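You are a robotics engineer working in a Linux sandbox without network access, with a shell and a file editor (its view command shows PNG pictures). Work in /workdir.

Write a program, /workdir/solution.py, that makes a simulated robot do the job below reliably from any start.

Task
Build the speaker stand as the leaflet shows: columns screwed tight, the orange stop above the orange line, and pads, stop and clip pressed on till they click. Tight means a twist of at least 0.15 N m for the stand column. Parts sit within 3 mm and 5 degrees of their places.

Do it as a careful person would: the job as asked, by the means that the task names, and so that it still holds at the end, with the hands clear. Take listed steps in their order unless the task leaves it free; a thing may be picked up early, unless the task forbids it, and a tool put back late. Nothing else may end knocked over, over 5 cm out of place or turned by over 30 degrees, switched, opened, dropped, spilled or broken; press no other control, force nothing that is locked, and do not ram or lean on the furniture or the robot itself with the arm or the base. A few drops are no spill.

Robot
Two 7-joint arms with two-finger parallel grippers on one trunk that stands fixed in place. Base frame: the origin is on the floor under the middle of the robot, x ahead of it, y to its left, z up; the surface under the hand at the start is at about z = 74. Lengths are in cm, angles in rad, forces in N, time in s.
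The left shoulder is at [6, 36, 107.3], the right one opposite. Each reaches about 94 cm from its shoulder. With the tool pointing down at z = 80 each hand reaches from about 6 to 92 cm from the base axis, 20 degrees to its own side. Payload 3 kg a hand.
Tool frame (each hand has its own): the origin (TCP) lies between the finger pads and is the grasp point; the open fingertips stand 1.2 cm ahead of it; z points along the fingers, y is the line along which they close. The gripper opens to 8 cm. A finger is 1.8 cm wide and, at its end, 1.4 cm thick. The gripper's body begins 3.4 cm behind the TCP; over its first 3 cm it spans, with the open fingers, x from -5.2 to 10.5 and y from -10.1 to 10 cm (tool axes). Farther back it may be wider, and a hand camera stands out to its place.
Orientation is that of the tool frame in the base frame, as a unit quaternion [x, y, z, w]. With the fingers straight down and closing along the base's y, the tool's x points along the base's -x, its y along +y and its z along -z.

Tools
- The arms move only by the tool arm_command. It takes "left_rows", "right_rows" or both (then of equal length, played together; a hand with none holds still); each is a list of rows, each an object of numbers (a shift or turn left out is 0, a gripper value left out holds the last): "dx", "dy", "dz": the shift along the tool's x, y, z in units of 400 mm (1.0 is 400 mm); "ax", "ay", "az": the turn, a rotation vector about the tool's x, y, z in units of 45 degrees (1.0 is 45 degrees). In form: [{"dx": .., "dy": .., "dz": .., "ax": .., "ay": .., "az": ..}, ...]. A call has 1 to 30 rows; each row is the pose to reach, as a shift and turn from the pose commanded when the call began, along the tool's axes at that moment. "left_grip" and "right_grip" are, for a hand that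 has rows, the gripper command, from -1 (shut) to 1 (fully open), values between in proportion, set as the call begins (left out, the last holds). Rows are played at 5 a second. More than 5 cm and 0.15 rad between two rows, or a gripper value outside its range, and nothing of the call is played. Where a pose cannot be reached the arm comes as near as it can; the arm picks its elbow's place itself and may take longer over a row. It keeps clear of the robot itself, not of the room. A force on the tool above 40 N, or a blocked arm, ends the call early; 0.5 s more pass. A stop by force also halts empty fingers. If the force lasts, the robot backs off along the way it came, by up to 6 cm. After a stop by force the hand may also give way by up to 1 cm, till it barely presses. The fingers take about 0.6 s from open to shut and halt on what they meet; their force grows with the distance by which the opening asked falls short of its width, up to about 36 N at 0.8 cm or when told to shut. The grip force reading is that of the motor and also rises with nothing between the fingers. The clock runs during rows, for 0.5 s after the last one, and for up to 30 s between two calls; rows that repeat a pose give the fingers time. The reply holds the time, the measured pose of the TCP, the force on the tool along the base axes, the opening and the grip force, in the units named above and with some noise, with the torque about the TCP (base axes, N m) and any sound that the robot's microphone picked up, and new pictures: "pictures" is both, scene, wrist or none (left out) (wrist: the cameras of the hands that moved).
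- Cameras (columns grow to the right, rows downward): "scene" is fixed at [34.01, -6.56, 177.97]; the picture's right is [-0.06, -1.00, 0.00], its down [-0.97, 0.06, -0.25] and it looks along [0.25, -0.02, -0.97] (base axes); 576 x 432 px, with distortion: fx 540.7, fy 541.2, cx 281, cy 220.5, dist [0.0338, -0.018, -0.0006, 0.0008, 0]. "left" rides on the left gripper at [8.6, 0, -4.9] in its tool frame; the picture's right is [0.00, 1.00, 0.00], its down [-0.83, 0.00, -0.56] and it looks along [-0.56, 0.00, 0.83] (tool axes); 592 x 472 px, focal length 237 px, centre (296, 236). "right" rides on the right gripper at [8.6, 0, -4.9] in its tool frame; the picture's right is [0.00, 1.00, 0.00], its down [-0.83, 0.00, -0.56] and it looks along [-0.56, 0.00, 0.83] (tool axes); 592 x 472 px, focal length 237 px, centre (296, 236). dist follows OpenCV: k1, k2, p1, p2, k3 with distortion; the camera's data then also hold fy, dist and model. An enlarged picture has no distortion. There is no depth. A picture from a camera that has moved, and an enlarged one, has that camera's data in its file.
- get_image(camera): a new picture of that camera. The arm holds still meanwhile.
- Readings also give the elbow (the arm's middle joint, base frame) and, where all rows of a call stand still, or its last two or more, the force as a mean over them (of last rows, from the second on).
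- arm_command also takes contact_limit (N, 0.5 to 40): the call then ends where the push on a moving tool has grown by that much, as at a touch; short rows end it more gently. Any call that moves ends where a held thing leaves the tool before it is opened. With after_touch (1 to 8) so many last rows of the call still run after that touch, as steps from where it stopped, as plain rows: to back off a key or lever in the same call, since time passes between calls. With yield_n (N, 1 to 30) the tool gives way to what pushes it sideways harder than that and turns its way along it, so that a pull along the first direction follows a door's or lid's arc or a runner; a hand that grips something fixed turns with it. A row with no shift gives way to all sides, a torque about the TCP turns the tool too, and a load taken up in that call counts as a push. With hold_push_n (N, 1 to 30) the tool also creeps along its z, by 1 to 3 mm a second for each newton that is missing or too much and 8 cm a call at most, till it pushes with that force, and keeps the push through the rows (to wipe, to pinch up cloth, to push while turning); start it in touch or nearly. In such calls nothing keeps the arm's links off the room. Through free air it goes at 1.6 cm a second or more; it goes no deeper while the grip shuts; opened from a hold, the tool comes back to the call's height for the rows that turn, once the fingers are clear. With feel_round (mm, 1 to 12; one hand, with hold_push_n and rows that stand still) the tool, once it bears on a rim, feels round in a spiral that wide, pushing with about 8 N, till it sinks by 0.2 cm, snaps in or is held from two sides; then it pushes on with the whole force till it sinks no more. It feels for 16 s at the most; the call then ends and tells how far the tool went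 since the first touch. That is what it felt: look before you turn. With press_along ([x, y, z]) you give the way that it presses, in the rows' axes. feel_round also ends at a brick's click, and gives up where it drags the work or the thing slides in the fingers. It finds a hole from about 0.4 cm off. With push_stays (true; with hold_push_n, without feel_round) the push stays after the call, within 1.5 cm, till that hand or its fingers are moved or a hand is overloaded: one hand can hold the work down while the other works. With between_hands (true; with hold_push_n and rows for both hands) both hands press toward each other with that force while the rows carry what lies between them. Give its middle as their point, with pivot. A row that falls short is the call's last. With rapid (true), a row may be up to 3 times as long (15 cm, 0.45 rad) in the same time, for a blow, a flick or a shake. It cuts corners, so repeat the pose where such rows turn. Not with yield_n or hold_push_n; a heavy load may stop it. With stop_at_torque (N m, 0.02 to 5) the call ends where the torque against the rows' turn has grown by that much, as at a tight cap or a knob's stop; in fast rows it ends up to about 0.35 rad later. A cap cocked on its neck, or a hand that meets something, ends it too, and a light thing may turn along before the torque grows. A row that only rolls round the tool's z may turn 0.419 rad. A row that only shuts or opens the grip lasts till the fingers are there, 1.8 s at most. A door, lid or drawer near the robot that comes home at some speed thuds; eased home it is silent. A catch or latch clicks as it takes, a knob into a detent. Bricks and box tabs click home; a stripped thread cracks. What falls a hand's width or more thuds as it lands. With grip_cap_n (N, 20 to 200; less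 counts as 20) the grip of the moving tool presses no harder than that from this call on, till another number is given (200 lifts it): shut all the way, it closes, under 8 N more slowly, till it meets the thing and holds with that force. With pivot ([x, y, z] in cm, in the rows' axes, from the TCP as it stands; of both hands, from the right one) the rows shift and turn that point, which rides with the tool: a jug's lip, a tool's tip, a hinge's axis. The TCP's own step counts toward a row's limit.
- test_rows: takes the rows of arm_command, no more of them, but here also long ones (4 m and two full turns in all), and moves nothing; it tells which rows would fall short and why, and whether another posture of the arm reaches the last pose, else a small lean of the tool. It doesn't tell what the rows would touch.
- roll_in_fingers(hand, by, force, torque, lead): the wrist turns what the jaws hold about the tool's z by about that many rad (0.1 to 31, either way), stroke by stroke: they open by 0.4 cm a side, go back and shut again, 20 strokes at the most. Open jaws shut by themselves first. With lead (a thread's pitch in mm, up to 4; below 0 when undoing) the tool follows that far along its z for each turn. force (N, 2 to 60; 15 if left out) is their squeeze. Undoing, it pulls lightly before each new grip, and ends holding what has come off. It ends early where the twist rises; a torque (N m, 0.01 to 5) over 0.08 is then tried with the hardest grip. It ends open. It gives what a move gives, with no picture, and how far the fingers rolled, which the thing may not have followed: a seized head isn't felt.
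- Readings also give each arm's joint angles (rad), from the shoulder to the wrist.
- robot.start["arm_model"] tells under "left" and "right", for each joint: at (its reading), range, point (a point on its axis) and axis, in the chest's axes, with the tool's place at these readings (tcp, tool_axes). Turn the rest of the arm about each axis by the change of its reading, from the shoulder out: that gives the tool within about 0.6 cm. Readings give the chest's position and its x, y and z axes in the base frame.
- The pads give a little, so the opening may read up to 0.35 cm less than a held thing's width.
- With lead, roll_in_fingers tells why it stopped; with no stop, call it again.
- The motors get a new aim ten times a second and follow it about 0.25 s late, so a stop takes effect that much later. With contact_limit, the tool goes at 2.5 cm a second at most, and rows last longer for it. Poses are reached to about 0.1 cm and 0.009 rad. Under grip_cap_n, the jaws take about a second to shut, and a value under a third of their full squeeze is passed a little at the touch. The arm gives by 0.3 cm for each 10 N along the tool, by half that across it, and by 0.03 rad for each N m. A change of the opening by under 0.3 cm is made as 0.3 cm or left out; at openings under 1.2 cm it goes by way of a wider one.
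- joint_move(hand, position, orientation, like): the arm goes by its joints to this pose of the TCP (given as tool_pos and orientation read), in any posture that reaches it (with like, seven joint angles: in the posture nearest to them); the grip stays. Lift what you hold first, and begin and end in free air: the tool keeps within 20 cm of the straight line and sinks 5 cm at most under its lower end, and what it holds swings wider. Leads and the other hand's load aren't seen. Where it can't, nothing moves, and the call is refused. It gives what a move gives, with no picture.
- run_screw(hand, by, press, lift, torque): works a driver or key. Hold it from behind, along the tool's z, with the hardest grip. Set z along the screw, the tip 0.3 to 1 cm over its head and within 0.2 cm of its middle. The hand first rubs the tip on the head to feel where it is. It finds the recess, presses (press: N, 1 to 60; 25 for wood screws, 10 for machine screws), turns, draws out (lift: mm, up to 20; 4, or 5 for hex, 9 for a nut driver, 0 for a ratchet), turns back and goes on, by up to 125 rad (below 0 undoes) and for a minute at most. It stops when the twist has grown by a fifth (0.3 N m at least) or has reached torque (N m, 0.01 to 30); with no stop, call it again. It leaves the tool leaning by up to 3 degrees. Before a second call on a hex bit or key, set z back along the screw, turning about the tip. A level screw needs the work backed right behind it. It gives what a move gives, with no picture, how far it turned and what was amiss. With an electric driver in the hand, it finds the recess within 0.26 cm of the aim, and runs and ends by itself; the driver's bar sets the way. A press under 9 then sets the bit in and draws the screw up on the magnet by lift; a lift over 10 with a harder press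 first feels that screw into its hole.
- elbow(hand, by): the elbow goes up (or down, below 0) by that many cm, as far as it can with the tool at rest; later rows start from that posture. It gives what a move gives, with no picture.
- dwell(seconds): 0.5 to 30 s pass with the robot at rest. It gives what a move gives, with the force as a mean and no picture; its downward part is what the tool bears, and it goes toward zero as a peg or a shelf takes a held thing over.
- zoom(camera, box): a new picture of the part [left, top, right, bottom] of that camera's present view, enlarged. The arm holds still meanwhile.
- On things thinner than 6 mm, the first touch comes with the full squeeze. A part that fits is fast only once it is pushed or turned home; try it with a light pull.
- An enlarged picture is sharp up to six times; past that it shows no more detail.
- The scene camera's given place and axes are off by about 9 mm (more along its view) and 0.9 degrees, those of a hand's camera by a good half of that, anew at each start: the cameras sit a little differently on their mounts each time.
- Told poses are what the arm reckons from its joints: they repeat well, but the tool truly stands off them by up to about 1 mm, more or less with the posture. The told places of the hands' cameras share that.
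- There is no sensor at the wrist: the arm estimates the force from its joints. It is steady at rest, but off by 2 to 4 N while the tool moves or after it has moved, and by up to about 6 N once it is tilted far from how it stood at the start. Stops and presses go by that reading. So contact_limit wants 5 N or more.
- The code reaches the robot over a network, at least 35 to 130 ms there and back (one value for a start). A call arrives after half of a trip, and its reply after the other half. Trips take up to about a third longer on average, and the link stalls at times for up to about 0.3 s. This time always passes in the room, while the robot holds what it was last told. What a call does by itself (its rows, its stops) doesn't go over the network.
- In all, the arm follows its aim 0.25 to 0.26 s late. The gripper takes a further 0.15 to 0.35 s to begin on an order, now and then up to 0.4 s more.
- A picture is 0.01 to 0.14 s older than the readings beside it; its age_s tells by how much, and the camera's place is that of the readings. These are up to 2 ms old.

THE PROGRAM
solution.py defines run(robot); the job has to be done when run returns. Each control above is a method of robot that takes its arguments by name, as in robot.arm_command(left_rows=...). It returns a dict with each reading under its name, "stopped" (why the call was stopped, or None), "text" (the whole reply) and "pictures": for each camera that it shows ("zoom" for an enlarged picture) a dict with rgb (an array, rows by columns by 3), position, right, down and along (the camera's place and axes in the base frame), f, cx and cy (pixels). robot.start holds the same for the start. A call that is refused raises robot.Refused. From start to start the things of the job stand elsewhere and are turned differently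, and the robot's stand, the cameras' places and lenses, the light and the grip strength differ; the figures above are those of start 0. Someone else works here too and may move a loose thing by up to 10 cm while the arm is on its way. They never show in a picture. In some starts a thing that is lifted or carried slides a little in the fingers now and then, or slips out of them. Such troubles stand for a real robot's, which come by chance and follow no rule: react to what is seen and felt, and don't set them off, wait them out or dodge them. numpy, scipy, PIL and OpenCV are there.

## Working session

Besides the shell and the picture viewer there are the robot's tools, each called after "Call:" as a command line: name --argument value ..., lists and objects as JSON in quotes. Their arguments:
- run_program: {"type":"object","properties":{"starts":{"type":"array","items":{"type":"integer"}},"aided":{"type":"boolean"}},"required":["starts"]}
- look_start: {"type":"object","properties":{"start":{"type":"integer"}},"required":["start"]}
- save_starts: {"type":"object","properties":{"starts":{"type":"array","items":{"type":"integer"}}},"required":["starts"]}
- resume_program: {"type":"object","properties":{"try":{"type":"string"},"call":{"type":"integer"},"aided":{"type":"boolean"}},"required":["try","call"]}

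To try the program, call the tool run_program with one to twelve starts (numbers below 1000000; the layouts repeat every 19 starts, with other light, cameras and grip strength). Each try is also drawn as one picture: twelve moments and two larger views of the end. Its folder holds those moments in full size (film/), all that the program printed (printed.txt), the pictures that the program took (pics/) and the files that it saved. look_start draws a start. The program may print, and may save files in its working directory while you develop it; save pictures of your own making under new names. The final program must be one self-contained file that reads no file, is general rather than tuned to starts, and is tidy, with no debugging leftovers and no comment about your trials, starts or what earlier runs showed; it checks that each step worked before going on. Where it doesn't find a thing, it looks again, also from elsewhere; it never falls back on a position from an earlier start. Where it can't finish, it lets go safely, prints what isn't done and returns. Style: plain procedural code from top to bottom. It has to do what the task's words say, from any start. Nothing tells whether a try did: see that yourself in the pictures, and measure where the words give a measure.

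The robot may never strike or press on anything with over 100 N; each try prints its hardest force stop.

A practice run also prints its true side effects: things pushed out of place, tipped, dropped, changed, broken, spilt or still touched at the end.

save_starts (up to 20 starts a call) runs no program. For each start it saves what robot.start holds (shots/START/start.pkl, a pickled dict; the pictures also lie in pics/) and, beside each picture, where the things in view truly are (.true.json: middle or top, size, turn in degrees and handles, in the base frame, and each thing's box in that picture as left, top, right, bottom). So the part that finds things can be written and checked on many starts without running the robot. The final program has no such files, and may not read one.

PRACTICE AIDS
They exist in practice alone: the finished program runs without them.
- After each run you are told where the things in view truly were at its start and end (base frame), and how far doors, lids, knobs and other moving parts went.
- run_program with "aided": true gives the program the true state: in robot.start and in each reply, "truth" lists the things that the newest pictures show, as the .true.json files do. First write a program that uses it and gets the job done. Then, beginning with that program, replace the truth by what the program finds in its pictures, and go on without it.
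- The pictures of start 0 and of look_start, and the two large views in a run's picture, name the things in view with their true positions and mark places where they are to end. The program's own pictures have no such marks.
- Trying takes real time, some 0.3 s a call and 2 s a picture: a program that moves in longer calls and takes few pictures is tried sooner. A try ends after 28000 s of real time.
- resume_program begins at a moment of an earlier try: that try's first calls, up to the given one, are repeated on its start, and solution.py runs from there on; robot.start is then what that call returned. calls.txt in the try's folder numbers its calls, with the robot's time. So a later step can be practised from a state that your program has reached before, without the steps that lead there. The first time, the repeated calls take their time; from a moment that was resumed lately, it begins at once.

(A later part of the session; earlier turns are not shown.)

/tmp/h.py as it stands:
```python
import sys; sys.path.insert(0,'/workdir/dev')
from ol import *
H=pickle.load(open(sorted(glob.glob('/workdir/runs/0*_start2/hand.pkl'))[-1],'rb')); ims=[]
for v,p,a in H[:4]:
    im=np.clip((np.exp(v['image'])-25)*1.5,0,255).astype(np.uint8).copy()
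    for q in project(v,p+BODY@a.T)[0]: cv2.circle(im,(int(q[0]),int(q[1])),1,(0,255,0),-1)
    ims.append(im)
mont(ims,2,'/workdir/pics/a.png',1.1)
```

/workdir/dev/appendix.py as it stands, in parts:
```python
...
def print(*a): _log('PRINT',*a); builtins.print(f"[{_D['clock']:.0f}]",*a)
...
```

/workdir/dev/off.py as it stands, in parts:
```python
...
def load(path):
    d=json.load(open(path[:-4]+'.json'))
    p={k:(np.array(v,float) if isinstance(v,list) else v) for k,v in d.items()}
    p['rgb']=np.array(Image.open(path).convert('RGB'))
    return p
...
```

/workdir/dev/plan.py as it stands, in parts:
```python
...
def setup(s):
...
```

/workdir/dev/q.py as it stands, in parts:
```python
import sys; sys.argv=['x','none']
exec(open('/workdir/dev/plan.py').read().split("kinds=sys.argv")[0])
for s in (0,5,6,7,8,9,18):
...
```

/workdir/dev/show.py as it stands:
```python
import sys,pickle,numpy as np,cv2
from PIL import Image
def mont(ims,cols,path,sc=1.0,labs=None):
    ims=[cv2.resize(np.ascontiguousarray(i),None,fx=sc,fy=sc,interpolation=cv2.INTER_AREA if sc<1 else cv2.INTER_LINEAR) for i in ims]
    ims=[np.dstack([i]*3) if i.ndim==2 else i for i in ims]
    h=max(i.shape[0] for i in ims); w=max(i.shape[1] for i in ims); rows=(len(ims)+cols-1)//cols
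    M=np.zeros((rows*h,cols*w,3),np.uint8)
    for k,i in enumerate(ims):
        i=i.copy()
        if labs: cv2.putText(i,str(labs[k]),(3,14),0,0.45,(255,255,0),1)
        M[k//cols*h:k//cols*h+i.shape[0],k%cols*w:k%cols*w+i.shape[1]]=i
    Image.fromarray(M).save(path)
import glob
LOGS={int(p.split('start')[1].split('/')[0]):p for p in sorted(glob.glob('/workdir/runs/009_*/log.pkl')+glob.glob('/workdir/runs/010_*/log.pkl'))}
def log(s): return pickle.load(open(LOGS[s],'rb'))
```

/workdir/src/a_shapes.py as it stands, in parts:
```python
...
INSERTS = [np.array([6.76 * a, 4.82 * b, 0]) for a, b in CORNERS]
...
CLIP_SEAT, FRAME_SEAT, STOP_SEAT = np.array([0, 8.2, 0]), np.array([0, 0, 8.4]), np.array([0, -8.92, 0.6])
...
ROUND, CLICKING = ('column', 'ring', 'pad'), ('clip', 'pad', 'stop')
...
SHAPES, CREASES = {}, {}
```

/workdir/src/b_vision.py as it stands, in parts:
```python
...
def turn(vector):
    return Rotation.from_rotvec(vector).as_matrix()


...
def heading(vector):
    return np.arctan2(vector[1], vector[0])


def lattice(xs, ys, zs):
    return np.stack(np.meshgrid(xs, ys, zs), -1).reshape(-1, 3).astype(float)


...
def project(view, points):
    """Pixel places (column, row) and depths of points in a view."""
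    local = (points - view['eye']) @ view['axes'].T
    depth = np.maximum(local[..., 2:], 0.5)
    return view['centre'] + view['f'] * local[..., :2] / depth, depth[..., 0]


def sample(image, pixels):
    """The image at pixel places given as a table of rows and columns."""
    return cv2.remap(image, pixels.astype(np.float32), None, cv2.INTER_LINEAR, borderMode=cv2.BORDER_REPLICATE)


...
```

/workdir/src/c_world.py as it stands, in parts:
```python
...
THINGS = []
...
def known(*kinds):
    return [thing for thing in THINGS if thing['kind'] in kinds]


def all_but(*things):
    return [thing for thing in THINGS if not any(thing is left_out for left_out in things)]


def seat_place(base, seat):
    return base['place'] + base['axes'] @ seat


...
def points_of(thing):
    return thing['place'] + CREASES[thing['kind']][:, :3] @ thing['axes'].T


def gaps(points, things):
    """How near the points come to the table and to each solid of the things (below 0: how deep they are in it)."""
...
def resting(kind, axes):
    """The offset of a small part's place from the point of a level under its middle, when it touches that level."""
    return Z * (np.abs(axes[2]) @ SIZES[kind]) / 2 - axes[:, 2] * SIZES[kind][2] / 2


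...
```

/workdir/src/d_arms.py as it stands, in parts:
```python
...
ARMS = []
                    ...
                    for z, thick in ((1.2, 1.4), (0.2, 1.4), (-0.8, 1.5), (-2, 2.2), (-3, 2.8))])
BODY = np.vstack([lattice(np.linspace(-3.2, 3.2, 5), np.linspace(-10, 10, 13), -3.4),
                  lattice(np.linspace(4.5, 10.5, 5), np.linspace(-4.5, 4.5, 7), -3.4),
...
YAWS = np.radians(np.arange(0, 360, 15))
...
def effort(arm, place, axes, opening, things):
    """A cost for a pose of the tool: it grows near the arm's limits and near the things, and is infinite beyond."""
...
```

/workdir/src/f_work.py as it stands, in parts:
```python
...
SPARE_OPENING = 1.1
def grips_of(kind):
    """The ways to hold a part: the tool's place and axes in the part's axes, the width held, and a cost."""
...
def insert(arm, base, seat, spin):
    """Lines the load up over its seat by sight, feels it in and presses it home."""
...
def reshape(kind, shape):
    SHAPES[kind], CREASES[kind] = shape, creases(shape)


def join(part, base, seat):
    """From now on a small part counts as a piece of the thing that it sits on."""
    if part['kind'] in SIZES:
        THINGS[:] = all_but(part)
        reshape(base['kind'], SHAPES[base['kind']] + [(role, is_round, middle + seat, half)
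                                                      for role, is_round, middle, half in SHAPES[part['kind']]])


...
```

```bash
cd /workdir; cat src/b_vision.py; cat dev/ol.py dev/plan.py dev/appendix.py build.sh
```

```text
# ---------------------------------------------------------------- geometry

def turn(vector):
    return Rotation.from_rotvec(vector).as_matrix()


def wrap(angle, period=2 * np.pi):
    return (angle + period / 2) % period - period / 2


def heading(vector):
    return np.arctan2(vector[1], vector[0])


def lattice(xs, ys, zs):
    return np.stack(np.meshgrid(xs, ys, zs), -1).reshape(-1, 3).astype(float)


def unit(vectors):
    return vectors / np.maximum(np.linalg.norm(vectors, axis=-1, keepdims=True), 1e-9)


def inside(shape, points):
    """Which of the points, given in the shape's own axes, lie in its material."""
    filled = np.zeros(points.shape[:-1], bool)
    for role, is_round, middle, half in shape:
        if role != PAINTED:
            x, y, z = (np.abs(points[..., k] - middle[k]) for k in range(3))
            within = (z < half[2]) & (x * x + y * y < half[0] ** 2 if is_round else (x < half[0]) & (y < half[1]))
            filled = filled | within if role == SOLID else filled & ~within
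    return filled


def creases(shape):
    """Points along the shape's edges and painted lines, with the edge's direction at each."""
    found = []
    for role, is_round, middle, half in shape:
        lines = []
        if is_round:
            angles = np.linspace(0, 2 * np.pi, int(14 + 12 * half[0]), endpoint=False)
            out = np.stack([np.cos(angles), np.sin(angles), 0 * angles], 1)
            lines = [(middle + out * half + Z * z, np.cross(Z, out), out) for z in {-half[2], half[2]}]
        else:
            for k in np.flatnonzero(half):
                along, a, b = np.roll(np.eye(3), -k, 0)
                count = int(np.clip(half[k] * 6, 3, 26))
                steps = ((np.arange(count) + 0.5) / count * 2 - 1)[:, None] * along * half
                for corner in {tuple((i * a + j * b) * half + 0.0) for i, j in CORNERS}:
                    lines.append((middle + corner + steps, along + 0 * steps, a + 0 * steps))
        for points, along, out in lines:
            around = sum(inside(shape, points + 0.02 * (i * out + j * np.cross(along, out))) * 1 for i, j in CORNERS)
            found.append(np.hstack([points, along])[(around % 2 == 1) | (role == PAINTED)])
    return np.vstack(found)


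def blocked(shape, points, eye, margin):
    """Which points the shape's solids hide from eye, all in the shape's own axes."""
    rays, hidden = unit(eye - points) + 1e-9, np.zeros(len(points), bool)
    for role, is_round, middle, half in shape:
        if role == SOLID:
            start = points - middle
            low, high = (-half - start) / rays, (half - start) / rays
            enter, leave = np.minimum(low, high).max(1), np.maximum(low, high).min(1)
            if is_round:
                flat = (rays[:, :2] ** 2).sum(1)
                nearest = -(start * rays)[:, :2].sum(1) / flat
                spare = half[0] ** 2 - ((start + nearest[:, None] * rays)[:, :2] ** 2).sum(1)
                chord = np.sqrt(np.maximum(spare, 0) / flat)
                enter, leave = np.maximum(enter, nearest - chord), np.minimum(leave, nearest + chord)
            hidden |= np.minimum(leave, np.linalg.norm(eye - points, axis=1)) > np.maximum(enter, margin) + 0.03
    return hidden


def outline(kind, eye):
    """The edge points and directions of a part that can be seen from eye, all in the part's own axes."""
    shape, found = SHAPES[kind], [CREASES[kind]]
    for role, is_round, middle, half in shape:
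        distance = np.linalg.norm((eye - middle)[:2])
        if role == SOLID and is_round and distance > 1.5 * half[0]:
            count = int(np.clip(half[2] * 6, 3, 26))
            steps = ((np.arange(count) + 0.5) / count * 2 - 1)[:, None] * Z * half
            for side in (-1, 1):
                angle = heading(eye - middle) + side * np.arccos(half[0] / distance)
                found.append(np.hstack([middle + half * [np.cos(angle), np.sin(angle), 0] + steps, Z + 0 * steps]))
    found = np.vstack(found)
    found = found[~blocked(shape, found[:, :3], eye, 0.03)]
    return found[:, :3], found[:, 3:]


# ---------------------------------------------------------------- pictures

def project(view, points):
    """Pixel places (column, row) and depths of points in a view."""
    local = (points - view['eye']) @ view['axes'].T
    depth = np.maximum(local[..., 2:], 0.5)
    return view['centre'] + view['f'] * local[..., :2] / depth, depth[..., 0]


def sample(image, pixels):
    """The image at pixel places given as a table of rows and columns."""
    return cv2.remap(image, pixels.astype(np.float32), None, cv2.INTER_LINEAR, borderMode=cv2.BORDER_REPLICATE)


def unhidden(view, points):
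    """Which points lie in the picture and are not covered by the camera's own gripper."""
    pixels, depth = project(view, points)
    place, axes = view['tool']
    local, eye = (points - place) @ axes, (view['eye'] - place) @ axes
    seen = (pixels > 4).all(-1) & (pixels < np.array(view['image'].shape[1::-1]) - 5).all(-1) & (depth > 2)
    for x in (1.0, 0.0, -1.0):
        share = (eye[0] - x) / np.maximum(eye[0] - local[..., :1], 1e-6)
        crossing = eye + (local - eye) * share
        y, z = np.abs(crossing[..., 1]) - view['opening'] / 2, crossing[..., 2]
        bend = np.clip(-z - 0.8, 0, 3)
        finger = (z < 1.35) & (y > 0.3 * bend - 0.12) & (y < 1.5 + 0.6 * bend)
        seen &= ~((share[..., 0] < 1) & (finger | (z < -3.3)))
    return seen


def edges_in(view, kind, place, axes):
    """A part's visible edge points at a pose: in the room, in the picture, and their normals in the picture."""
    points, along = outline(kind, (view['eye'] - place) @ axes)
    points, along = place + points @ axes.T, along @ axes.T
    pixels, depth = project(view, points)
    along = (project(view, points + 0.01 * along)[0] - pixels) * depth[:, None] / (0.01 * view['f'])
    keep = np.linalg.norm(along, axis=1) > 0.25
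    return points[keep], pixels[keep], unit(along[keep])[:, ::-1] * [1, -1]


def steps_across(view, pixels, normals, reach, grain):
    """Along each normal: offsets in pixels, and how much each looks like the middle of an edge (0 to 1)."""
    count = int(reach / grain * 2) + 5
    offsets = np.arange(-count, count + 1) * grain / 2
    lines = pixels[:, None] + offsets[:, None] * normals[:, None]
    along = normals[:, None, ::-1] * [1, -1]
    profile = sum(sample(view['image'], lines + along * k * grain) for k in (-3, -2, -1, 0, 1, 2, 3)) / 7
    profile = cv2.GaussianBlur(profile, (9, 1), 1.6)
    slope = np.linalg.norm(profile[:, 2:] - profile[:, :-2], axis=2)
    before, here, after = slope[:, :-2], slope[:, 1:-1], slope[:, 2:]
    shift = 0.5 * (after - before) / np.maximum(2 * here - before - after, 1e-9)
    strength = here ** 2 / (here ** 2 + 0.045 ** 2) * ((here > before) & (here >= after))
    return offsets[2:-2] + np.clip(shift, -0.5, 0.5) * grain / 2, strength


def fit(view, kind, place, axes, play, reach=0.4, play_axes=np.eye(3)):
    """Moves a part's pose till its edges lie on those of the picture.

    play is how far the pose may be off: three shifts (cm) and three turns (rad) along play_axes.
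    Returns the pose and the share of the part's edges that were found there.
    """
    moved, share = np.zeros(6), 0.0
    for width in (reach, reach / 2, min(reach / 4, 0.15), 0.08):
        points, pixels, normals = edges_in(view, kind, place, axes)
        keep = unhidden(view, points)
        for thing in view['screens']:
            if thing['kind'] != kind and (thing['kind'], kind) != ('frame', 'pegs'):
                local = (np.vstack([points, view['eye']]) - thing['place']) @ thing['axes']
                keep &= ~blocked(SHAPES[thing['kind']], local[:-1], local[-1], 0.6)
        if keep.sum() < max(20, len(keep) / (2.5 if kind in SIZES else 8)):
            return place, axes, 0.0
        points, pixels, normals = points[keep], pixels[keep], normals[keep]
        scale = view['f'] / project(view, points)[1]
        grain = max(1.0, np.median(scale) * 0.03)
        fine = max(0.8 * grain, np.median(scale) * 0.035)
        wide = max(width * np.median(scale), 2 * fine)
        offsets, strength = steps_across(view, pixels, normals, 1.5 * wide, grain)
        pull = np.stack([((project(view, points + 0.01 * d)[0] - pixels) * normals).sum(1) for d in np.eye(3)], 1) * 100
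        jacobian = np.hstack([pull @ play_axes, np.cross(points - place, pull) @ play_axes])
        step, stiffness = np.zeros(6), 1 / np.square(play)
        for blur in np.geomspace(wide * 0.7, max(wide * 0.3, fine), 6):
            miss = offsets - (jacobian @ step)[:, None]
            near = strength * np.exp(-0.5 * (miss / blur) ** 2)
            weight = near / (near.sum(1, keepdims=True) + 0.2) / (3 * blur ** 2)
            step = np.linalg.solve((jacobian.T * weight.sum(1)) @ jacobian + np.diag(stiffness),
                                   jacobian.T @ (weight * offsets).sum(1) - stiffness * moved)
        moved += step
        place, axes, share = place + play_axes @ step[:3], turn(play_axes @ step[3:]) @ axes, near.max(1).mean()
    return place, axes, share


def search(view, kind, rests, middle, reach, step):
    """Tries a part in each rest pose (offset, axes) on a level grid round middle; gives the best poses, best first."""
    shrink = min(1.0, 1.6 / step * project(view, middle)[1] / view['f'])
    small = cv2.resize(view['image'], None, fx=shrink, fy=shrink, interpolation=cv2.INTER_AREA)
    dy, dx = np.gradient(cv2.GaussianBlur(small, (5, 5), 0.7), axis=(0, 1))
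    field = np.dstack([(dx * dx - dy * dy).sum(2), 2 * (dx * dy).sum(2)])
    field = np.pad(field / ((dx * dx + dy * dy).sum(2, keepdims=True) + 0.04 ** 2), ((1, 1), (1, 1), (0, 0)))
    grid = lattice(*[np.arange(-reach, reach + step, step)] * 2, 0)
    grid = middle + grid[np.linalg.norm(grid, axis=1) <= reach]
    found = []
    for offset, axes in rests:
        points, _, normals = edges_in(view, kind, middle + offset, axes)
        keep = np.flatnonzero(unhidden(view, points))
        if len(keep) > max(20, len(points) / 8):
            keep = keep[::1 + len(keep) // 150]
            pixels = (project(view, grid[:, None] + (points[keep] - middle))[0] + 0.5) * shrink + 0.5
            x, y = normals[keep].T
            scores = (sample(field, pixels) * np.stack([x * x - y * y, 2 * x * y], 1)).sum(2).mean(1)
            found.append((scores.max(), grid[scores.argmax()] + offset, axes))
    return sorted(found, key=lambda entry: -entry[0])
"""offline helpers: load the program's functions and a run's saved views"""
import sys,glob,pickle,time; sys.path.insert(0,'/workdir/dev')
from show import mont
for _f in sorted(glob.glob('/workdir/src/*.py')): exec(compile(open(_f).read(),_f,'exec'))
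for _k,_s in BARE_SHAPES.items(): reshape(_k,_s)
def views(run): return pickle.load(open(glob.glob(f'/workdir/runs/{run}')[0]+'/views.pkl','rb'))
def use(v):
    for k,s in v['shapes'].items():
        if len(SHAPES[k])!=len(s): reshape(k,s)
    THINGS[:]=[dict(t) for t in v['world']]
    ARMS[:]=[dict(kind='hand',name=n,side=s,twist=0,load=None,place=np.array([40.,50*s,100]),axes=down(0),opening=8,shoulder=np.array([6,36*s,107.3])) for n,s in (('left',1),('right',-1))]
    rgb=cv2.imdecode(v['jpg'],1)
    return dict(v,rgb=rgb,image=np.log(rgb.astype(np.float32)+25))
def draw(view,t,img,col=(0,255,0),sc=1):
    P,px,n=edges_in(view,t['kind'],t['place'],t['axes']); ok=unhidden(view,P)
    for s in view['screens']:
        if s['kind']!=t['kind'] and (s['kind'],t['kind'])!=('frame','pegs') and len(P):
            l=(np.vstack([P,view['eye']])-s['place'])@s['axes']; ok&=~blocked(SHAPES[s['kind']],l[:-1],l[-1],0.6)
    for (u,v),o in zip(px,ok):
        if abs(u)<3000 and abs(v)<3000: cv2.circle(img,(int(((u+0.5)*sc-0.5)*16),int(((v+0.5)*sc-0.5)*16)),18 if o else 8,col if o else (255,0,255),-1,cv2.LINE_AA,4)
def sheet(items,name,cols=3,sc=1.0):
    ims=[];labs=[];C={}
    for run,i in items:
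        if run not in C: C[run]=views(run)
        v=use(C[run][i]); im=v['rgb'].copy()
        for t in (v['things'] if v['tag']=='scan' else v['things'][:1]): draw(v,t,im)
        ims.append(im); labs.append(f"{run} v{i} {v['tag']} "+' '.join(f"{t['kind']} {t['share'] or 0:.2f}" for t in v['things'][:1]))
    mont(ims,cols,f'/workdir/pics/{name}.png',sc,labs)
def yt(axes): return f"yaw {np.degrees(wrap(heading(axes[:,1])-np.pi/2)):.0f} tilt {np.arctan2(axes[2,0],-axes[2,2]):.2f}"
if __name__=='__main__':
    items=[];run=None
    for a in sys.argv[4:]:
        if '_' in a: run=a
        else: items.append((run,int(a)))
    sheet(items,sys.argv[1],int(sys.argv[2]),float(sys.argv[3]))
"""planner dry run on the true layouts"""
import sys; sys.path.insert(0,'/workdir/dev')
from off import alltrue
import ol, numpy as np
from ol import *
N={'stand base plate':'plate','top frame':'frame','stand column':'column','damper ring':'ring','cork pad':'pad','front stop':'stop','cable clip':'clip'}
MID={'plate':-0.3,'frame':0.7,'column':4.25,'ring':0.7,'pad':0.7,'stop':1.3,'clip':1.4}
import pickle; LEAF=pickle.load(open('/workdir/dev/leaf.pkl','rb'))
def setup(s):
    for k,sh in BARE_SHAPES.items(): reshape(k,sh)
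    THINGS[:]=[]; SHUNNED.clear()
    for t in alltrue(s):
        k=N[t['name']]; A=turn(Z*np.radians(t['yaw']))
        if t['tilt']>80: A=A@turn(X*np.pi/2)
        THINGS.append(dict(kind=k,place=np.array(t['centre'])-A[:,2]*MID[k],axes=A,seen=True,fast=False))
    st=known('stop')[0]; A=turn(Z*(wrap(heading(st['axes'][:,0])+np.pi/2,np.pi)-np.pi/2)); T=st['place']-A@[-5.1,11.3,0.4]
    THINGS.append(dict(kind='frame tray',place=T,axes=A,seen=True))
    THINGS.append(dict(kind='basket',place=T+[23.5,-27.5,0],axes=turn(-Z*np.pi/2),seen=True))
    c=sorted([c['place'] for c in known('column')],key=lambda p:-p[1]); A=turn(Z*heading(c[-1]-c[0]))
    THINGS.append(dict(kind='column tray',place=np.mean(c,0)-A@[0,9.6,1.4],axes=A,seen=True))
    THINGS.append(dict(kind='leaflet',place=LEAF[s][0],axes=LEAF[s][1],seen=True))
    ARMS[:]=[dict(kind='hand',name=n,side=s,twist=0,load=None,place=np.array([40.,50*s,100]),axes=down(0),opening=8,shoulder=np.array([6,36*s,107.3])) for n,s in (('left',1),('right',-1))]
out=[]
_ch=ol.cheapest
def ch(options,what):
    r=_ch(options,what)
    if what.startswith('take'): out.append(f"[{min(o[0] for o in options):.0f} {r[0]['name'][0]} {yt(r[1]['axes']@r[2]@r[3][1]).replace('yaw ','').replace(' tilt ','/')}>{yt(r[5]@r[3][1]).replace('yaw ','').replace(' tilt ','/')}")
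    return r
ol.cheapest=ch
def pick(arm,part,spin,at,grip,width): arm['load']=part; arm['g']=at,grip,width; part['axes']=part['axes']@spin
def set_down(arm,place,axes):
    if len(out)>7: raise LookupError
    p=arm['load']; arm['load']=None; k=p['kind']; lev=place-resting(k,axes)
    up=np.argmax(np.abs(axes[2])); v=axes[:,up]*np.sign(axes[2,up]); r=np.cross(v,Z); A=turn(unit(r)*np.arcsin(min(1,np.linalg.norm(r))))@axes
    p.update(place=lev+resting(k,A),axes=A); out.append(f" down{np.round(lev-known('plate')[0]['place'],0)[:2]}]")
def insert(arm,base,seat,spin):
    p=arm['load']; arm['load']=None; p.update(place=seat_place(base,seat),axes=base['axes']@spin); STEP['fast']=True
    if base['kind']=='frame':
        g=best_guard(guards_for(other(arm),base,seat),arm,p['place']+p['axes']@arm['g'][0],p['axes']@arm['g'][1]); out.append(f" w{arm['g'][2]:.0f} G{g[0]:.0f} "+yt(g[2]).replace('yaw ','').replace(' tilt ','/'))
    out.append(']')
ol.pick,ol.set_down,ol.insert=pick,set_down,insert
ol.locate=lambda *a,**k:0; ol.find_missing=lambda *a:0; ol.recover=lambda:0
def pr(*a):
    out.append(' !'+str(a[0])[14:])
    if sum(o.startswith(' !') for o in out)>1: raise LookupError
ol.print=pr
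kinds=sys.argv[1].split(',')
for s in map(int,sys.argv[2:]):
    setup(s); plate,frame=known('plate')[0],known('frame')[0]
    steps = ([('clip', plate, CLIP_SEAT)] + [('column', plate, i) for i in INSERTS] + [('ring', plate, i + 7 * Z) for i in INSERTS] + [('frame', plate, FRAME_SEAT)] + [('pad', frame, stud) for stud in STUDS] + [('stop', frame, STOP_SEAT)])
    order = [kind for kind, _, _ in steps]
    steps.sort(key=lambda step: (order.index(step[0]), -np.linalg.norm(seat_place(plate, step[2]) - ARMS[0]['shoulder'])))
    last=None; line=''
    for kind,base,seat in steps:
        out.clear(); t=time.time()
        if kind in kinds:
            try: mount(kind,base,seat)
            except (LookupError,Unfinished): out.append('FAILED')
            if kind!=last: line+=f'\n{s} {kind} '
            line+=''.join(out)+f"{time.time()-t:.0f}s "; last=kind
            if 'FAILED' not in out: continue
        p=known(kind)[0]
        if kind=='frame': p.update(place=seat_place(base,seat),axes=base['axes'])
        else:
            THINGS[:]=all_but(p); reshape(base['kind'], SHAPES[base['kind']] + [(a,b,m+seat,h) for a,b,m,h in SHAPES[kind]])
    print(line.strip('\n'),flush=True)


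# ================= development appendix
import builtins, pickle, time, traceback
_F=open('out.txt','w'); _D=dict(clock=0,truth=[],n=0,views=[],t0=time.time(),calls=0)
_NAMES={'stand base plate':'plate','top frame':'frame','stand column':'column','damper ring':'ring','cork pad':'pad','front stop':'stop','cable clip':'clip'}
_MID={'plate':-0.3,'frame':0.7,'column':4.25,'ring':0.7,'pad':0.7,'stop':1.3,'clip':1.4}
def _log(*a): builtins.print(f"{_D['clock']:6.1f} #{_D['calls']}",*a,file=_F,flush=True)
def print(*a): _log('PRINT',*a); builtins.print(f"[{_D['clock']:.0f}]",*a)
def _r(v,n=2): return np.round(v,n).tolist()
def _err(t):
    ts=[x for x in _D['truth'] if _NAMES.get(x['name'])==t['kind']]
    if not ts: return ''
    c=t['place']+t['axes'][:,2]*_MID[t['kind']]; x=min(ts,key=lambda x:np.linalg.norm(c-x['centre']))
    y='' if t['kind'] in ROUND else f" dyaw {np.degrees(wrap(heading(t['axes'][:,0])-np.radians(x['yaw']),np.pi if t['kind'] in SIZES else 2*np.pi)):.1f}"
    return f"err {_r(c-x['centre'])}{y} tilt {np.degrees(np.arccos(min(1,t['axes'][2,2]))):.1f}/{x['tilt']}"
def _yt(axes): return f"yaw {np.degrees(wrap(heading(axes[:,1])-np.pi/2)):.0f} tilt {np.arctan2(axes[2,0],-axes[2,2]):.2f}"
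class _Robot:
    def __init__(s,r): s.r=r; s.start=r.start; s.Refused=r.Refused
    def __getattr__(s,name):
        def f(**k):
            r=getattr(s.r,name)(**k); _D['clock']=r.get('clock',_D['clock']); _D['calls']+=1
            if name=='zoom': _D['truth']=r.get('truth',[]); _D['rgb']=r['pictures']['zoom']['rgb']; return r
            h=k.get('hand') or ('left' if 'left_rows' in k else 'right')
            ex=[l.split('; the comm')[0].split('hand): ')[-1][:150] for l in r['text'].split('\n') if not l.startswith(('left_','right_','chest','clock')) and 'joints allow' not in l]
            opt={a:b for a,b in k.items() if not a.endswith('_rows') and a not in('press_along','hand')}
            _log('      .',h[0],len(k.get(h+'_rows',[])),opt or '',r[h+'_tool_pos'],_yt(Rotation.from_quat(r[h+'_orientation']).as_matrix()),'F',r[h+'_contact_force'],'o',r[h+'_opening'],ex or '')
            return r
        return f
def _wrap(name,after=None,before=None):
    f=globals()[name]
    def g(*a,**k):
        if before: before(*a,**k)
        try: r=f(*a,**k)
        except Exception:
            if after and name in('locate','locate_load'): after(None,*a,**k)
            raise
        if after: after(r,*a,**k)
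        return r
    globals()[name]=g
def _keep(view,tag,things):
    v={k:x for k,x in view.items() if k not in('image','screens')}
    v.update(jpg=cv2.imencode('.jpg',_D['rgb'],[1,95])[1],tag=tag,clock=_D['clock'],truth=_D['truth'],screens=[{k:t[k] for k in('kind','place','axes')} for t in view['screens']],
             things=[{k:t.get(k) for k in('kind','place','axes','share')} for t in things],shapes={k:SHAPES[k] for k in('plate','frame')},world=[dict(t) for t in THINGS])
    _D['views'].append(v); return len(_D['views'])-1
def _look(r,*a,**k): _D['view']=r
_wrap('look',_look)
def _recheck(r,view,t,*a,**k): _log('   see',t['kind'],f"v{_keep(view,'see',[r,t])} share {r['share']:.2f} moved {_r(r['place']-t['place'])}",_err(r))
_wrap('recheck',_recheck)
def _scan(r,view,kind,middle,reach,toppled):
    top=[]
    for t in sorted(r,key=lambda t:-t['share']):
        if t['share']>0.2 and all(np.linalg.norm(middle_of(t)-middle_of(o))>1 for o in top): top.append(t)
    top=top[:6 if kind in ROUND else 3]
    _log('  scan',kind,f"v{_keep(view,'scan',top)} n={len(r)}",' | '.join(f"{t['share']:.2f} {_r(t['place'],1)} {_err(t)}" for t in top))
    _D['views'][-1]['args']=(kind,middle,reach,toppled)
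_wrap('scan',_scan)
def _fit(r,view,kind,place,axes,*a,**k):
    _D.setdefault('fits',[]).append(r[2])
    if kind=='pegs': _log('   pegs',f"v{_keep(view,'pegs',[dict(kind=kind,place=r[0],axes=r[1],share=r[2])])} {r[2]:.2f}")
_wrap('fit',_fit)
def _load0(arm): _D['prior']=dict(arm['load'])
def _load(r,arm):
    t=arm['load']; _log('   held',t['kind'],f"v{_keep(_D['view'],'held',[t,_D['prior']])} shares {_r(_D['fits'][-4:])} moved {_r((t['place']-_D['prior']['place'])@arm['axes'])} offset {_r(arm['offset'])}",_err(t))
_wrap('locate_load',_load,_load0)
def _cal(r,arm,plate): _log('CAL',arm['name'],_r(arm['trim'][:3]),_r(np.degrees(arm['trim'][3:])),_err(plate))
_wrap('calibrate',_cal)
_wrap('mount',lambda r,kind,base,seat:_log('DONE',kind),lambda kind,base,seat:_log('MOUNT',kind,_r(seat_place(base,seat),1),f"real {time.time()-_D['t0']:.0f} cpu {time.process_time():.0f}"))
def _cheap(r,options,what):
    if what.startswith(('take','press','turn','hold')): _log('  plan',what,f"{min(o[0] for o in options):.1f}",*([r[0]['name'],_r(r[1]['place'],1),_yt(r[1]['axes']@r[2]@r[3][1]),'->',_yt(r[5]@r[3][1]),'w',r[3][2]] if what.startswith('take') else []))
_wrap('cheapest',_cheap)
def _eng(r,part,base,seat):
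    o=(part['place']-base['place'])@base['axes']-seat
    if np.linalg.norm(o)<3: _log('   seat',part['kind'],_r(o),f"tilt {np.degrees(np.arccos(min(1,(base['axes'].T@part['axes'])[2,2]))):.1f}",r==np.inf and 'OFF' or '')
_wrap('height_in_seat',_eng)
_cheap0=cheapest
def cheapest(options,what):
    try: return _cheap0(options,what)
    except RuntimeError:
        pickle.dump(dict(world=[dict(t) for t in THINGS],shapes=dict(SHAPES),shunned=list(SHUNNED)),open('worlds.pkl','wb')); raise
_run=run
def run(robot):
    try: _run(_Robot(robot))
    except BaseException: print(traceback.format_exc())
    finally: pickle.dump(_D['views'],open('views.pkl','wb')); _log('END',f"real {time.time()-_D['t0']:.0f} cpu {time.process_time():.0f}")
#!/bin/bash
cd /workdir
if [ "$1" = final ]; then cat src/*.py > solution.py; else cat src/*.py dev/appendix.py $1 > solution.py; fi
python3 -m py_compile solution.py && wc -l solution.py
```

View /workdir/pics/a.png

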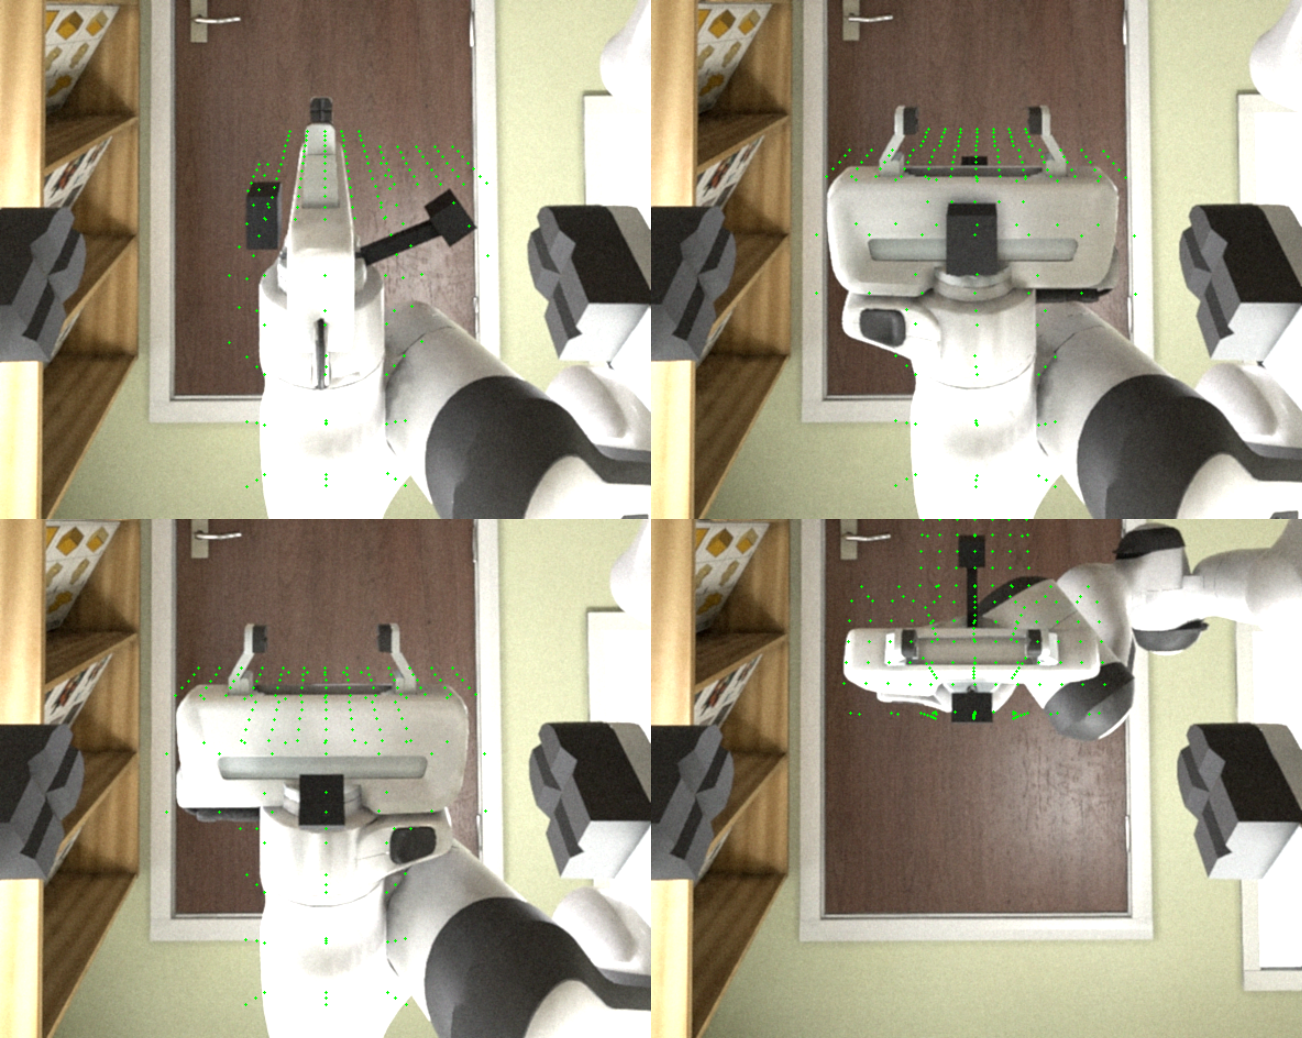

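```bash
cd /workdir; ./build.sh final; cat > /tmp/h2.py <<'E'
import sys; sys.path.insert(0,'/workdir/dev')
from ol import *
H=pickle.load(open('/workdir/runs/026_start2/hand.pkl','rb'))
# orthorectify on the tool's mid planes
def rect(v,p,a,k1,k2,r1,r2,off,s=30):
    u=np.arange(r1[0],r1[1],1/s); w=np.arange(r2[0],r2[1],1/s)
    P=np.zeros((len(w),len(u),3)); P[...,k1]=u[None]; P[...,k2]=w[:,None]; P[...,3-k1-k2]=off
    im=np.clip((np.exp(v['image'])-25)*1.2,0,255).astype(np.uint8)
    o=sample(im,project(v,p+P@a.T)[0]).copy()
    for t in range(int(r1[0]),int(r1[1])+1):
        c=int((t-r1[0])*s); cv2.line(o,(c,0),(c,len(w)*1),(0,255,0) if t%5==0 else (0,120,255),1) if t%5==0 else [cv2.circle(o,(c,int((q-r2[0])*s)),1,(255,0,0),-1) for q in range(int(r2[0]),int(r2[1])+1)]
        if t%5==0: cv2.putText(o,str(t),(c+2,12),0,0.45,(0,255,0),1)
    for t in range(int(r2[0]),int(r2[1])+1):
        if t%5==0: c=int((t-r2[0])*s); cv2.line(o,(0,c),(len(u),c),(0,255,0),1); cv2.putText(o,str(t),(2,c-2),0,0.45,(0,255,0),1)
    print('eye in tool',np.round((v['eye']-p)@a,1))
    return o
ims=[rect(*H[0],0,2,(-8,13),(-18,3),0),rect(*H[1],1,2,(-11,11),(-18,3),0),rect(*H[3],1,0,(-11,11),(-8,13),-4.3),rect(*H[2],1,2,(-11,11),(-18,3),0)]
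ims=[cv2.copyMakeBorder(i,0,660-i.shape[0],0,660-i.shape[1],0) for i in ims]
mont(ims,2,'/workdir/pics/a.png',1.0)
E
python3 /tmp/h2.py
```

```text
1189 solution.py
eye in tool [ -0.  -38.9   8.2]
eye in tool [-38.9  -0.4   8.1]
eye in tool [-6.5  0.1 39.3]
eye in tool [39.  -0.1  8.3]
```

View /workdir/pics/a.png

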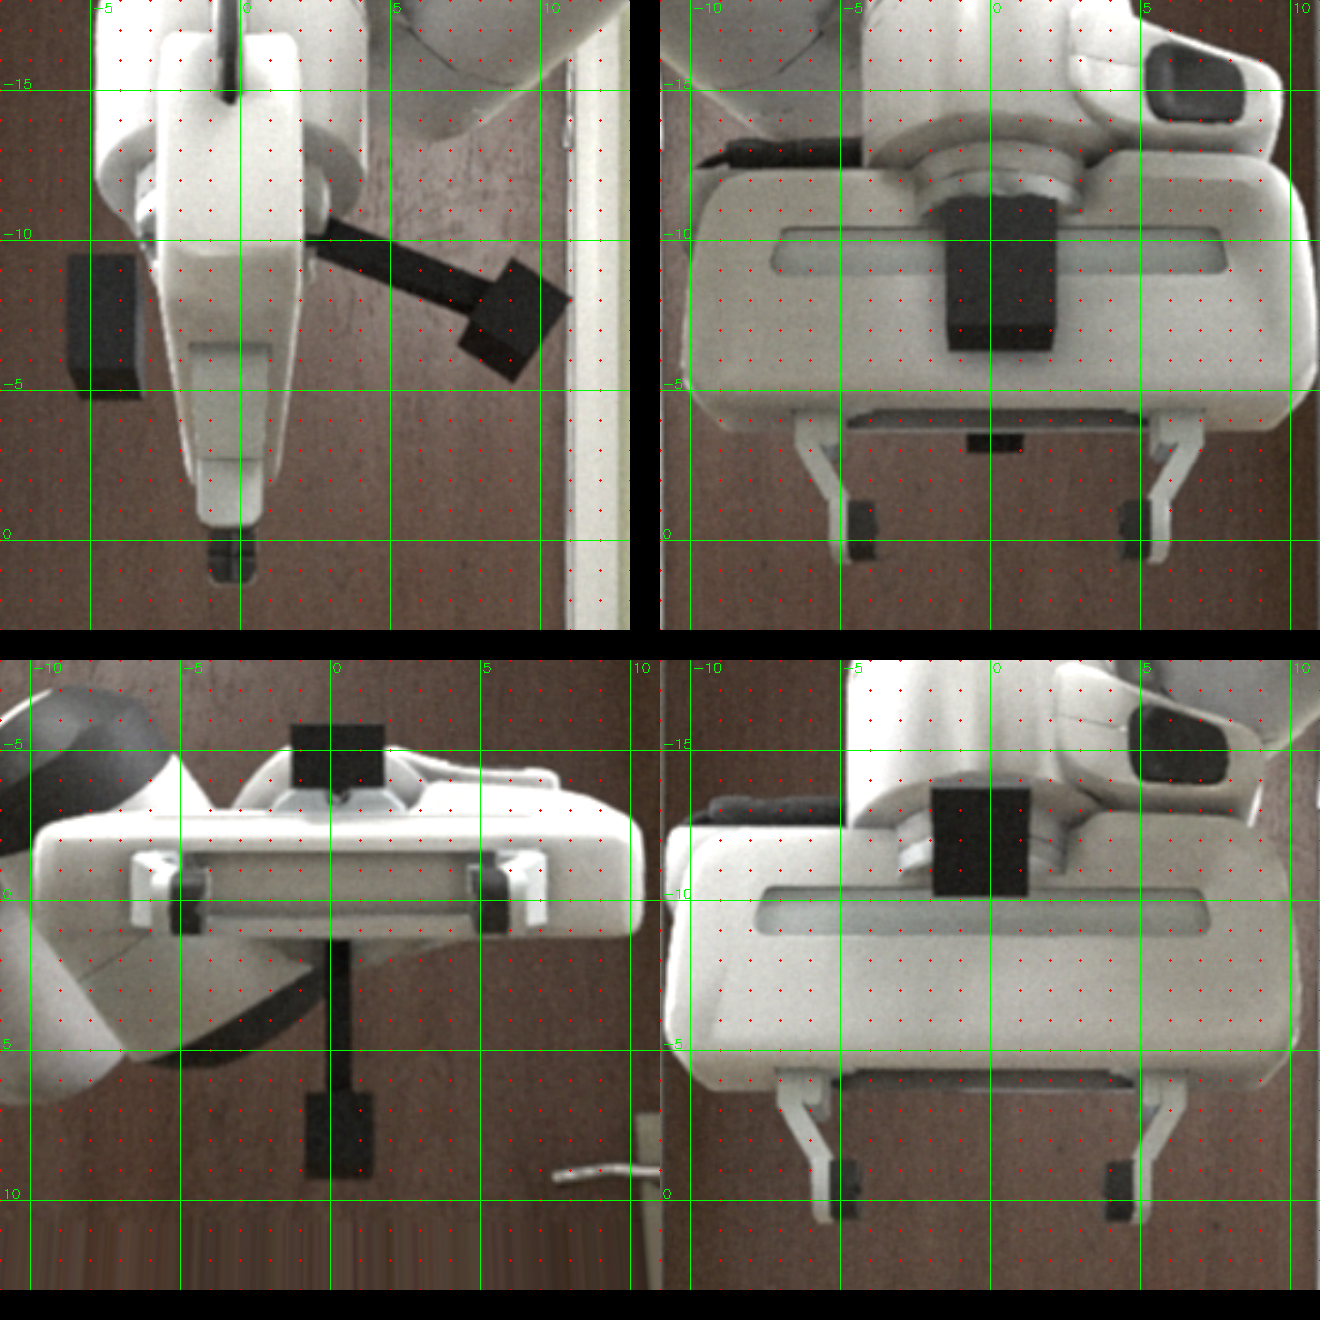

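```bash
cd /workdir; cat dev/ed.py; python3 - <<'E'
import re
p='src/d_arms.py'; s=open(p).read()
a=s.index('BODY = np.vstack'); b=s.index('BALLS = ')
s=s[:a]+'''BODY = np.vstack([lattice((-half, half), np.linspace(-10.3, 10.3, 15), z)
                  for z, half in ((-3.4, 0.7), (-3.4, 2.1), (-5.4, 2.5), (-7.6, 2.9), (-10.5, 3.3))]
                 + [lattice(x, (-half, 0, half), z) for x, z, half in (
                     (-3.7, -4.3, 1.8), (-5.3, -4.3, 1.8), (-5.3, -6.4, 1.8), (-5.3, -8.5, 1.8), (4.2, -7.7, 0.6),
                     (5.8, -7.1, 0.6), (7.3, -5.8, 1.4), (9.2, -4.7, 1.4), (10.5, -6.1, 1.4), (11.2, -7.5, 1.4))]
                 + [lattice((-4.7, 0, 4.7), (-4.7, 0, 4.7), np.arange(-12, -38, -4))])
'''+s[b:]
open(p,'w').write(s)
E
python3 /tmp/h.py
cat > dev/drop.py <<'E'
"""map of how costly it is to take a part dropped on/near the plate"""
import sys; sys.path.insert(0,'/workdir/dev')
args=sys.argv[1:]; sys.argv=['','']
exec(open('/workdir/dev/plan.py').read().split('kinds=sys.argv')[0])
kind,s,ncol,nring=args[0],int(args[1]),int(args[2]),int(args[3]); lying=len(args)>4
setup(s); plate=known('plate')[0]
seats=sorted(INSERTS,key=lambda i:-np.linalg.norm(seat_place(plate,i)-ARMS[0]['shoulder']))
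def put(k,seat):
    p=known(k)[0]; THINGS[:]=all_but(p); reshape('plate', SHAPES['plate'] + [(a,b,m+seat,h) for a,b,m,h in SHAPES[k]])
put('clip',CLIP_SEAT)
for i in seats[:ncol]: put('column',i)
for i in seats[:nring]: put('ring',i+7*Z)
part=known(kind)[0]; rng=np.random.default_rng(0)
print(kind,s,'plate',np.round(plate['place'],1),round(np.degrees(heading(plate['axes'][:,0]))))
def one(xy):
    x,y=xy
    A=turn(Z*np.random.default_rng(int(1000+x*37+y*11)).uniform(0,6.3))@turn(X*np.pi/2*lying)
    on=abs(x)<8.7 and abs(y)<10
    part.update(place=seat_place(plate,np.array([x,y,0 if on else -1.4]))+resting(kind,A),axes=A)
    if gaps(points_of(part),all_but(part)).min()<-0.05: return '   .'
    best=np.inf
    for arm in ARMS:
        for at,grip,width,cost in grips_of(kind):
            for spin in [turn(Z*a) for a in (YAWS if kind in ROUND else (0,np.pi))]:
                best=min(best,cost+effort(arm,part['place']+A@spin@at,A@spin@grip,min(width+SPARE_OPENING,8),all_but(part)))
    return '  XX' if best==np.inf else f'{best:4.0f}'
from multiprocessing import Pool
xs=np.arange(-12,12.1,1.5); ys=np.arange(-13.5,13.6,1.5)
with Pool(8) as P: R=P.map(one,[(x,y) for y in ys for x in xs])
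for j,y in enumerate(ys): print(f'{y:6.1f}',''.join(R[j*len(xs):(j+1)*len(xs)]))
E
nproc; time python3 dev/drop.py ring 10 4 2; time python3 dev/drop.py column 13 3 0 lying
```

```text
import glob
def rep(old,new,count=1):
    hits=[f for f in sorted(glob.glob('/workdir/src/*.py')) if old in open(f).read()]
    assert len(hits)==1 and (count==0 or open(hits[0]).read().count(old)==count),(hits,old[:70])
    s=open(hits[0]).read(); open(hits[0],'w').write(s.replace(old,new))
def func(name,new):
    import re
    hits=[f for f in sorted(glob.glob('/workdir/src/*.py')) if f'\ndef {name}(' in open(f).read()]
    assert len(hits)==1,(name,hits)
    s=open(hits[0]).read(); i=s.index(f'\ndef {name}(')+1; m=re.search(r'\n\n\n(?=\S)',s[i:]); j=i+m.start() if m else len(s.rstrip('\n'))
    open(hits[0],'w').write(s[:i]+new.strip('\n')+s[j:] if new.strip() else s[:i]+s[j:].lstrip('\n'))
2
ring 10 plate [ 57.1 -15.7  75.4] -86
 -13.5    1   1   1   1   1   1   2   1   1   1   1   1   1   1   1   1   1
 -12.0    1   1   1   4   3   3   2   2   2   1   2   3   3   3   1   1   1
 -10.5    1   2   3  10  XX  XX  XX  XX  XX  XX  XX  XX  XX   9   4   2   1
  -9.0    2   3   6   2   4   4   2   2   2   2   3   4   5   3  10   5   3
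  -7.5    3   4  XX   7   7   5   5   2   3   3   5   7   7   7  XX   8   4
  -6.0    5   8  XX   .   .   7   5   2   6   4   7   9   .   .  XX  13   7
  -4.5    4   9  XX   .   .   .   5   5  10   7   7   .   .   .  XX  13   8
  -3.0    3   5  XX   .   .  17   5   2   6   4   5  13   .   .  XX  11   6
  -1.5    2   4  XX  XX  XX  15   4   2   5   5   4  13  XX  XX  XX   7   4
   0.0    2   3  XX  16  XX  14   4   2   1   3   5  10  XX  XX  XX   4   4
   1.5    3   4  XX  XX  XX  17   5   2   3   4   4  13  XX  XX  XX   6   4
   3.0    2   5  XX   .   .  XX   7   3   5   3   6  13   .   .  XX  11   5
   4.5    3  10  XX   .   .   .   6   9  XX   6   7   .   .   .  XX  13   6
   6.0   13  XX  XX   .   .  10  11   5  XX  10   9  10   .   .  XX  XX  11
   7.5   XX  XX  XX   7   7  XX  XX   .   .   .  XX  XX   8   8  XX  XX  13
   9.0   XX  XX  XX   4   5   7  XX   .   .   .  XX  14   7   6  XX  XX  XX
  10.5   12  18  XX  XX  XX  XX  XX  XX  XX  XX  XX  XX  XX  XX  XX  XX   8
  12.0   11   5   6   7   7   7   6   5   5   5   6   8  10   9   8   6   5
  13.5    .   .   .   .   .   .   .   .   .   .   .   .   .   .   .   .   .
column 13 plate [ 59.6 -18.8  75.4] 89
 -13.5    .   .  XX  XX  XX  XX   .  XX   .   .   .  XX   .  XX  XX  XX   1
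 -12.0    .  XX   .   .  XX   .   .   .   .  XX   .  XX   .   .   .   .   1
 -10.5    .   .   .   .   .   .   .   .   .   .   .   .   .   .   .  XX   .
  -9.0    .   .   .   2   .  XX  XX   2  XX  XX   1  XX   1   2   .  XX   .
  -7.5    .   .   .  XX   3   3   .  XX   1  XX  XX  XX   .  XX  XX   .   .
  -6.0    .   .   .   2   5  XX   .   8  XX   .   7  XX  XX   2   .   .   0
  -4.5    .   .   .   4  XX   4   .  XX  XX  XX  XX  XX   4   2   .   .   .
  -3.0    .   .   .  XX  XX  XX  XX   2   5   4   .   .   8   4   .   .  XX
  -1.5    .   .   .   3  XX  XX  XX  XX   5  XX  XX  XX   .   .   .   .  XX
   0.0    .  XX   .  XX  XX   2  XX  XX   2   3  XX   0  XX   .   .   .  XX
   1.5    .   .   .   .  XX  XX  XX   1  XX   6   4   8   0   6   .   .   .
   3.0    .   .   .  XX   6   .   .  XX  16   4  13   0   9   1   .   .   .
   4.5    .  XX   .   8   5   .  XX   6   .  XX   3   5   .   3   .   .  XX
   6.0    .   .   .  XX   8   3  XX   .   0  10   3   .   0   0   .   .   .
   7.5    .   .   .   3   2   .   .   2   1   0  XX   .   2   3  XX   .   .
   9.0    .  XX   .   2   .   .   .   5   3   0   2   .   5   0   .   3   1
  10.5    .   .   3   .   .   .   .   .   .   .   .   .   .   .  XX   .   0
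  12.0    .   .   .   .   .   .   .   .   .   .   .   .  XX   .   .   0   6
  13.5    .  12   1   7  XX  XX   .   0  XX   .   5   0   .   1   0   5   0
real	0m54.952s
user	1m47.457s
sys	0m0.087s

real	0m5.017s
user	0m9.097s
sys	0m0.118s
```

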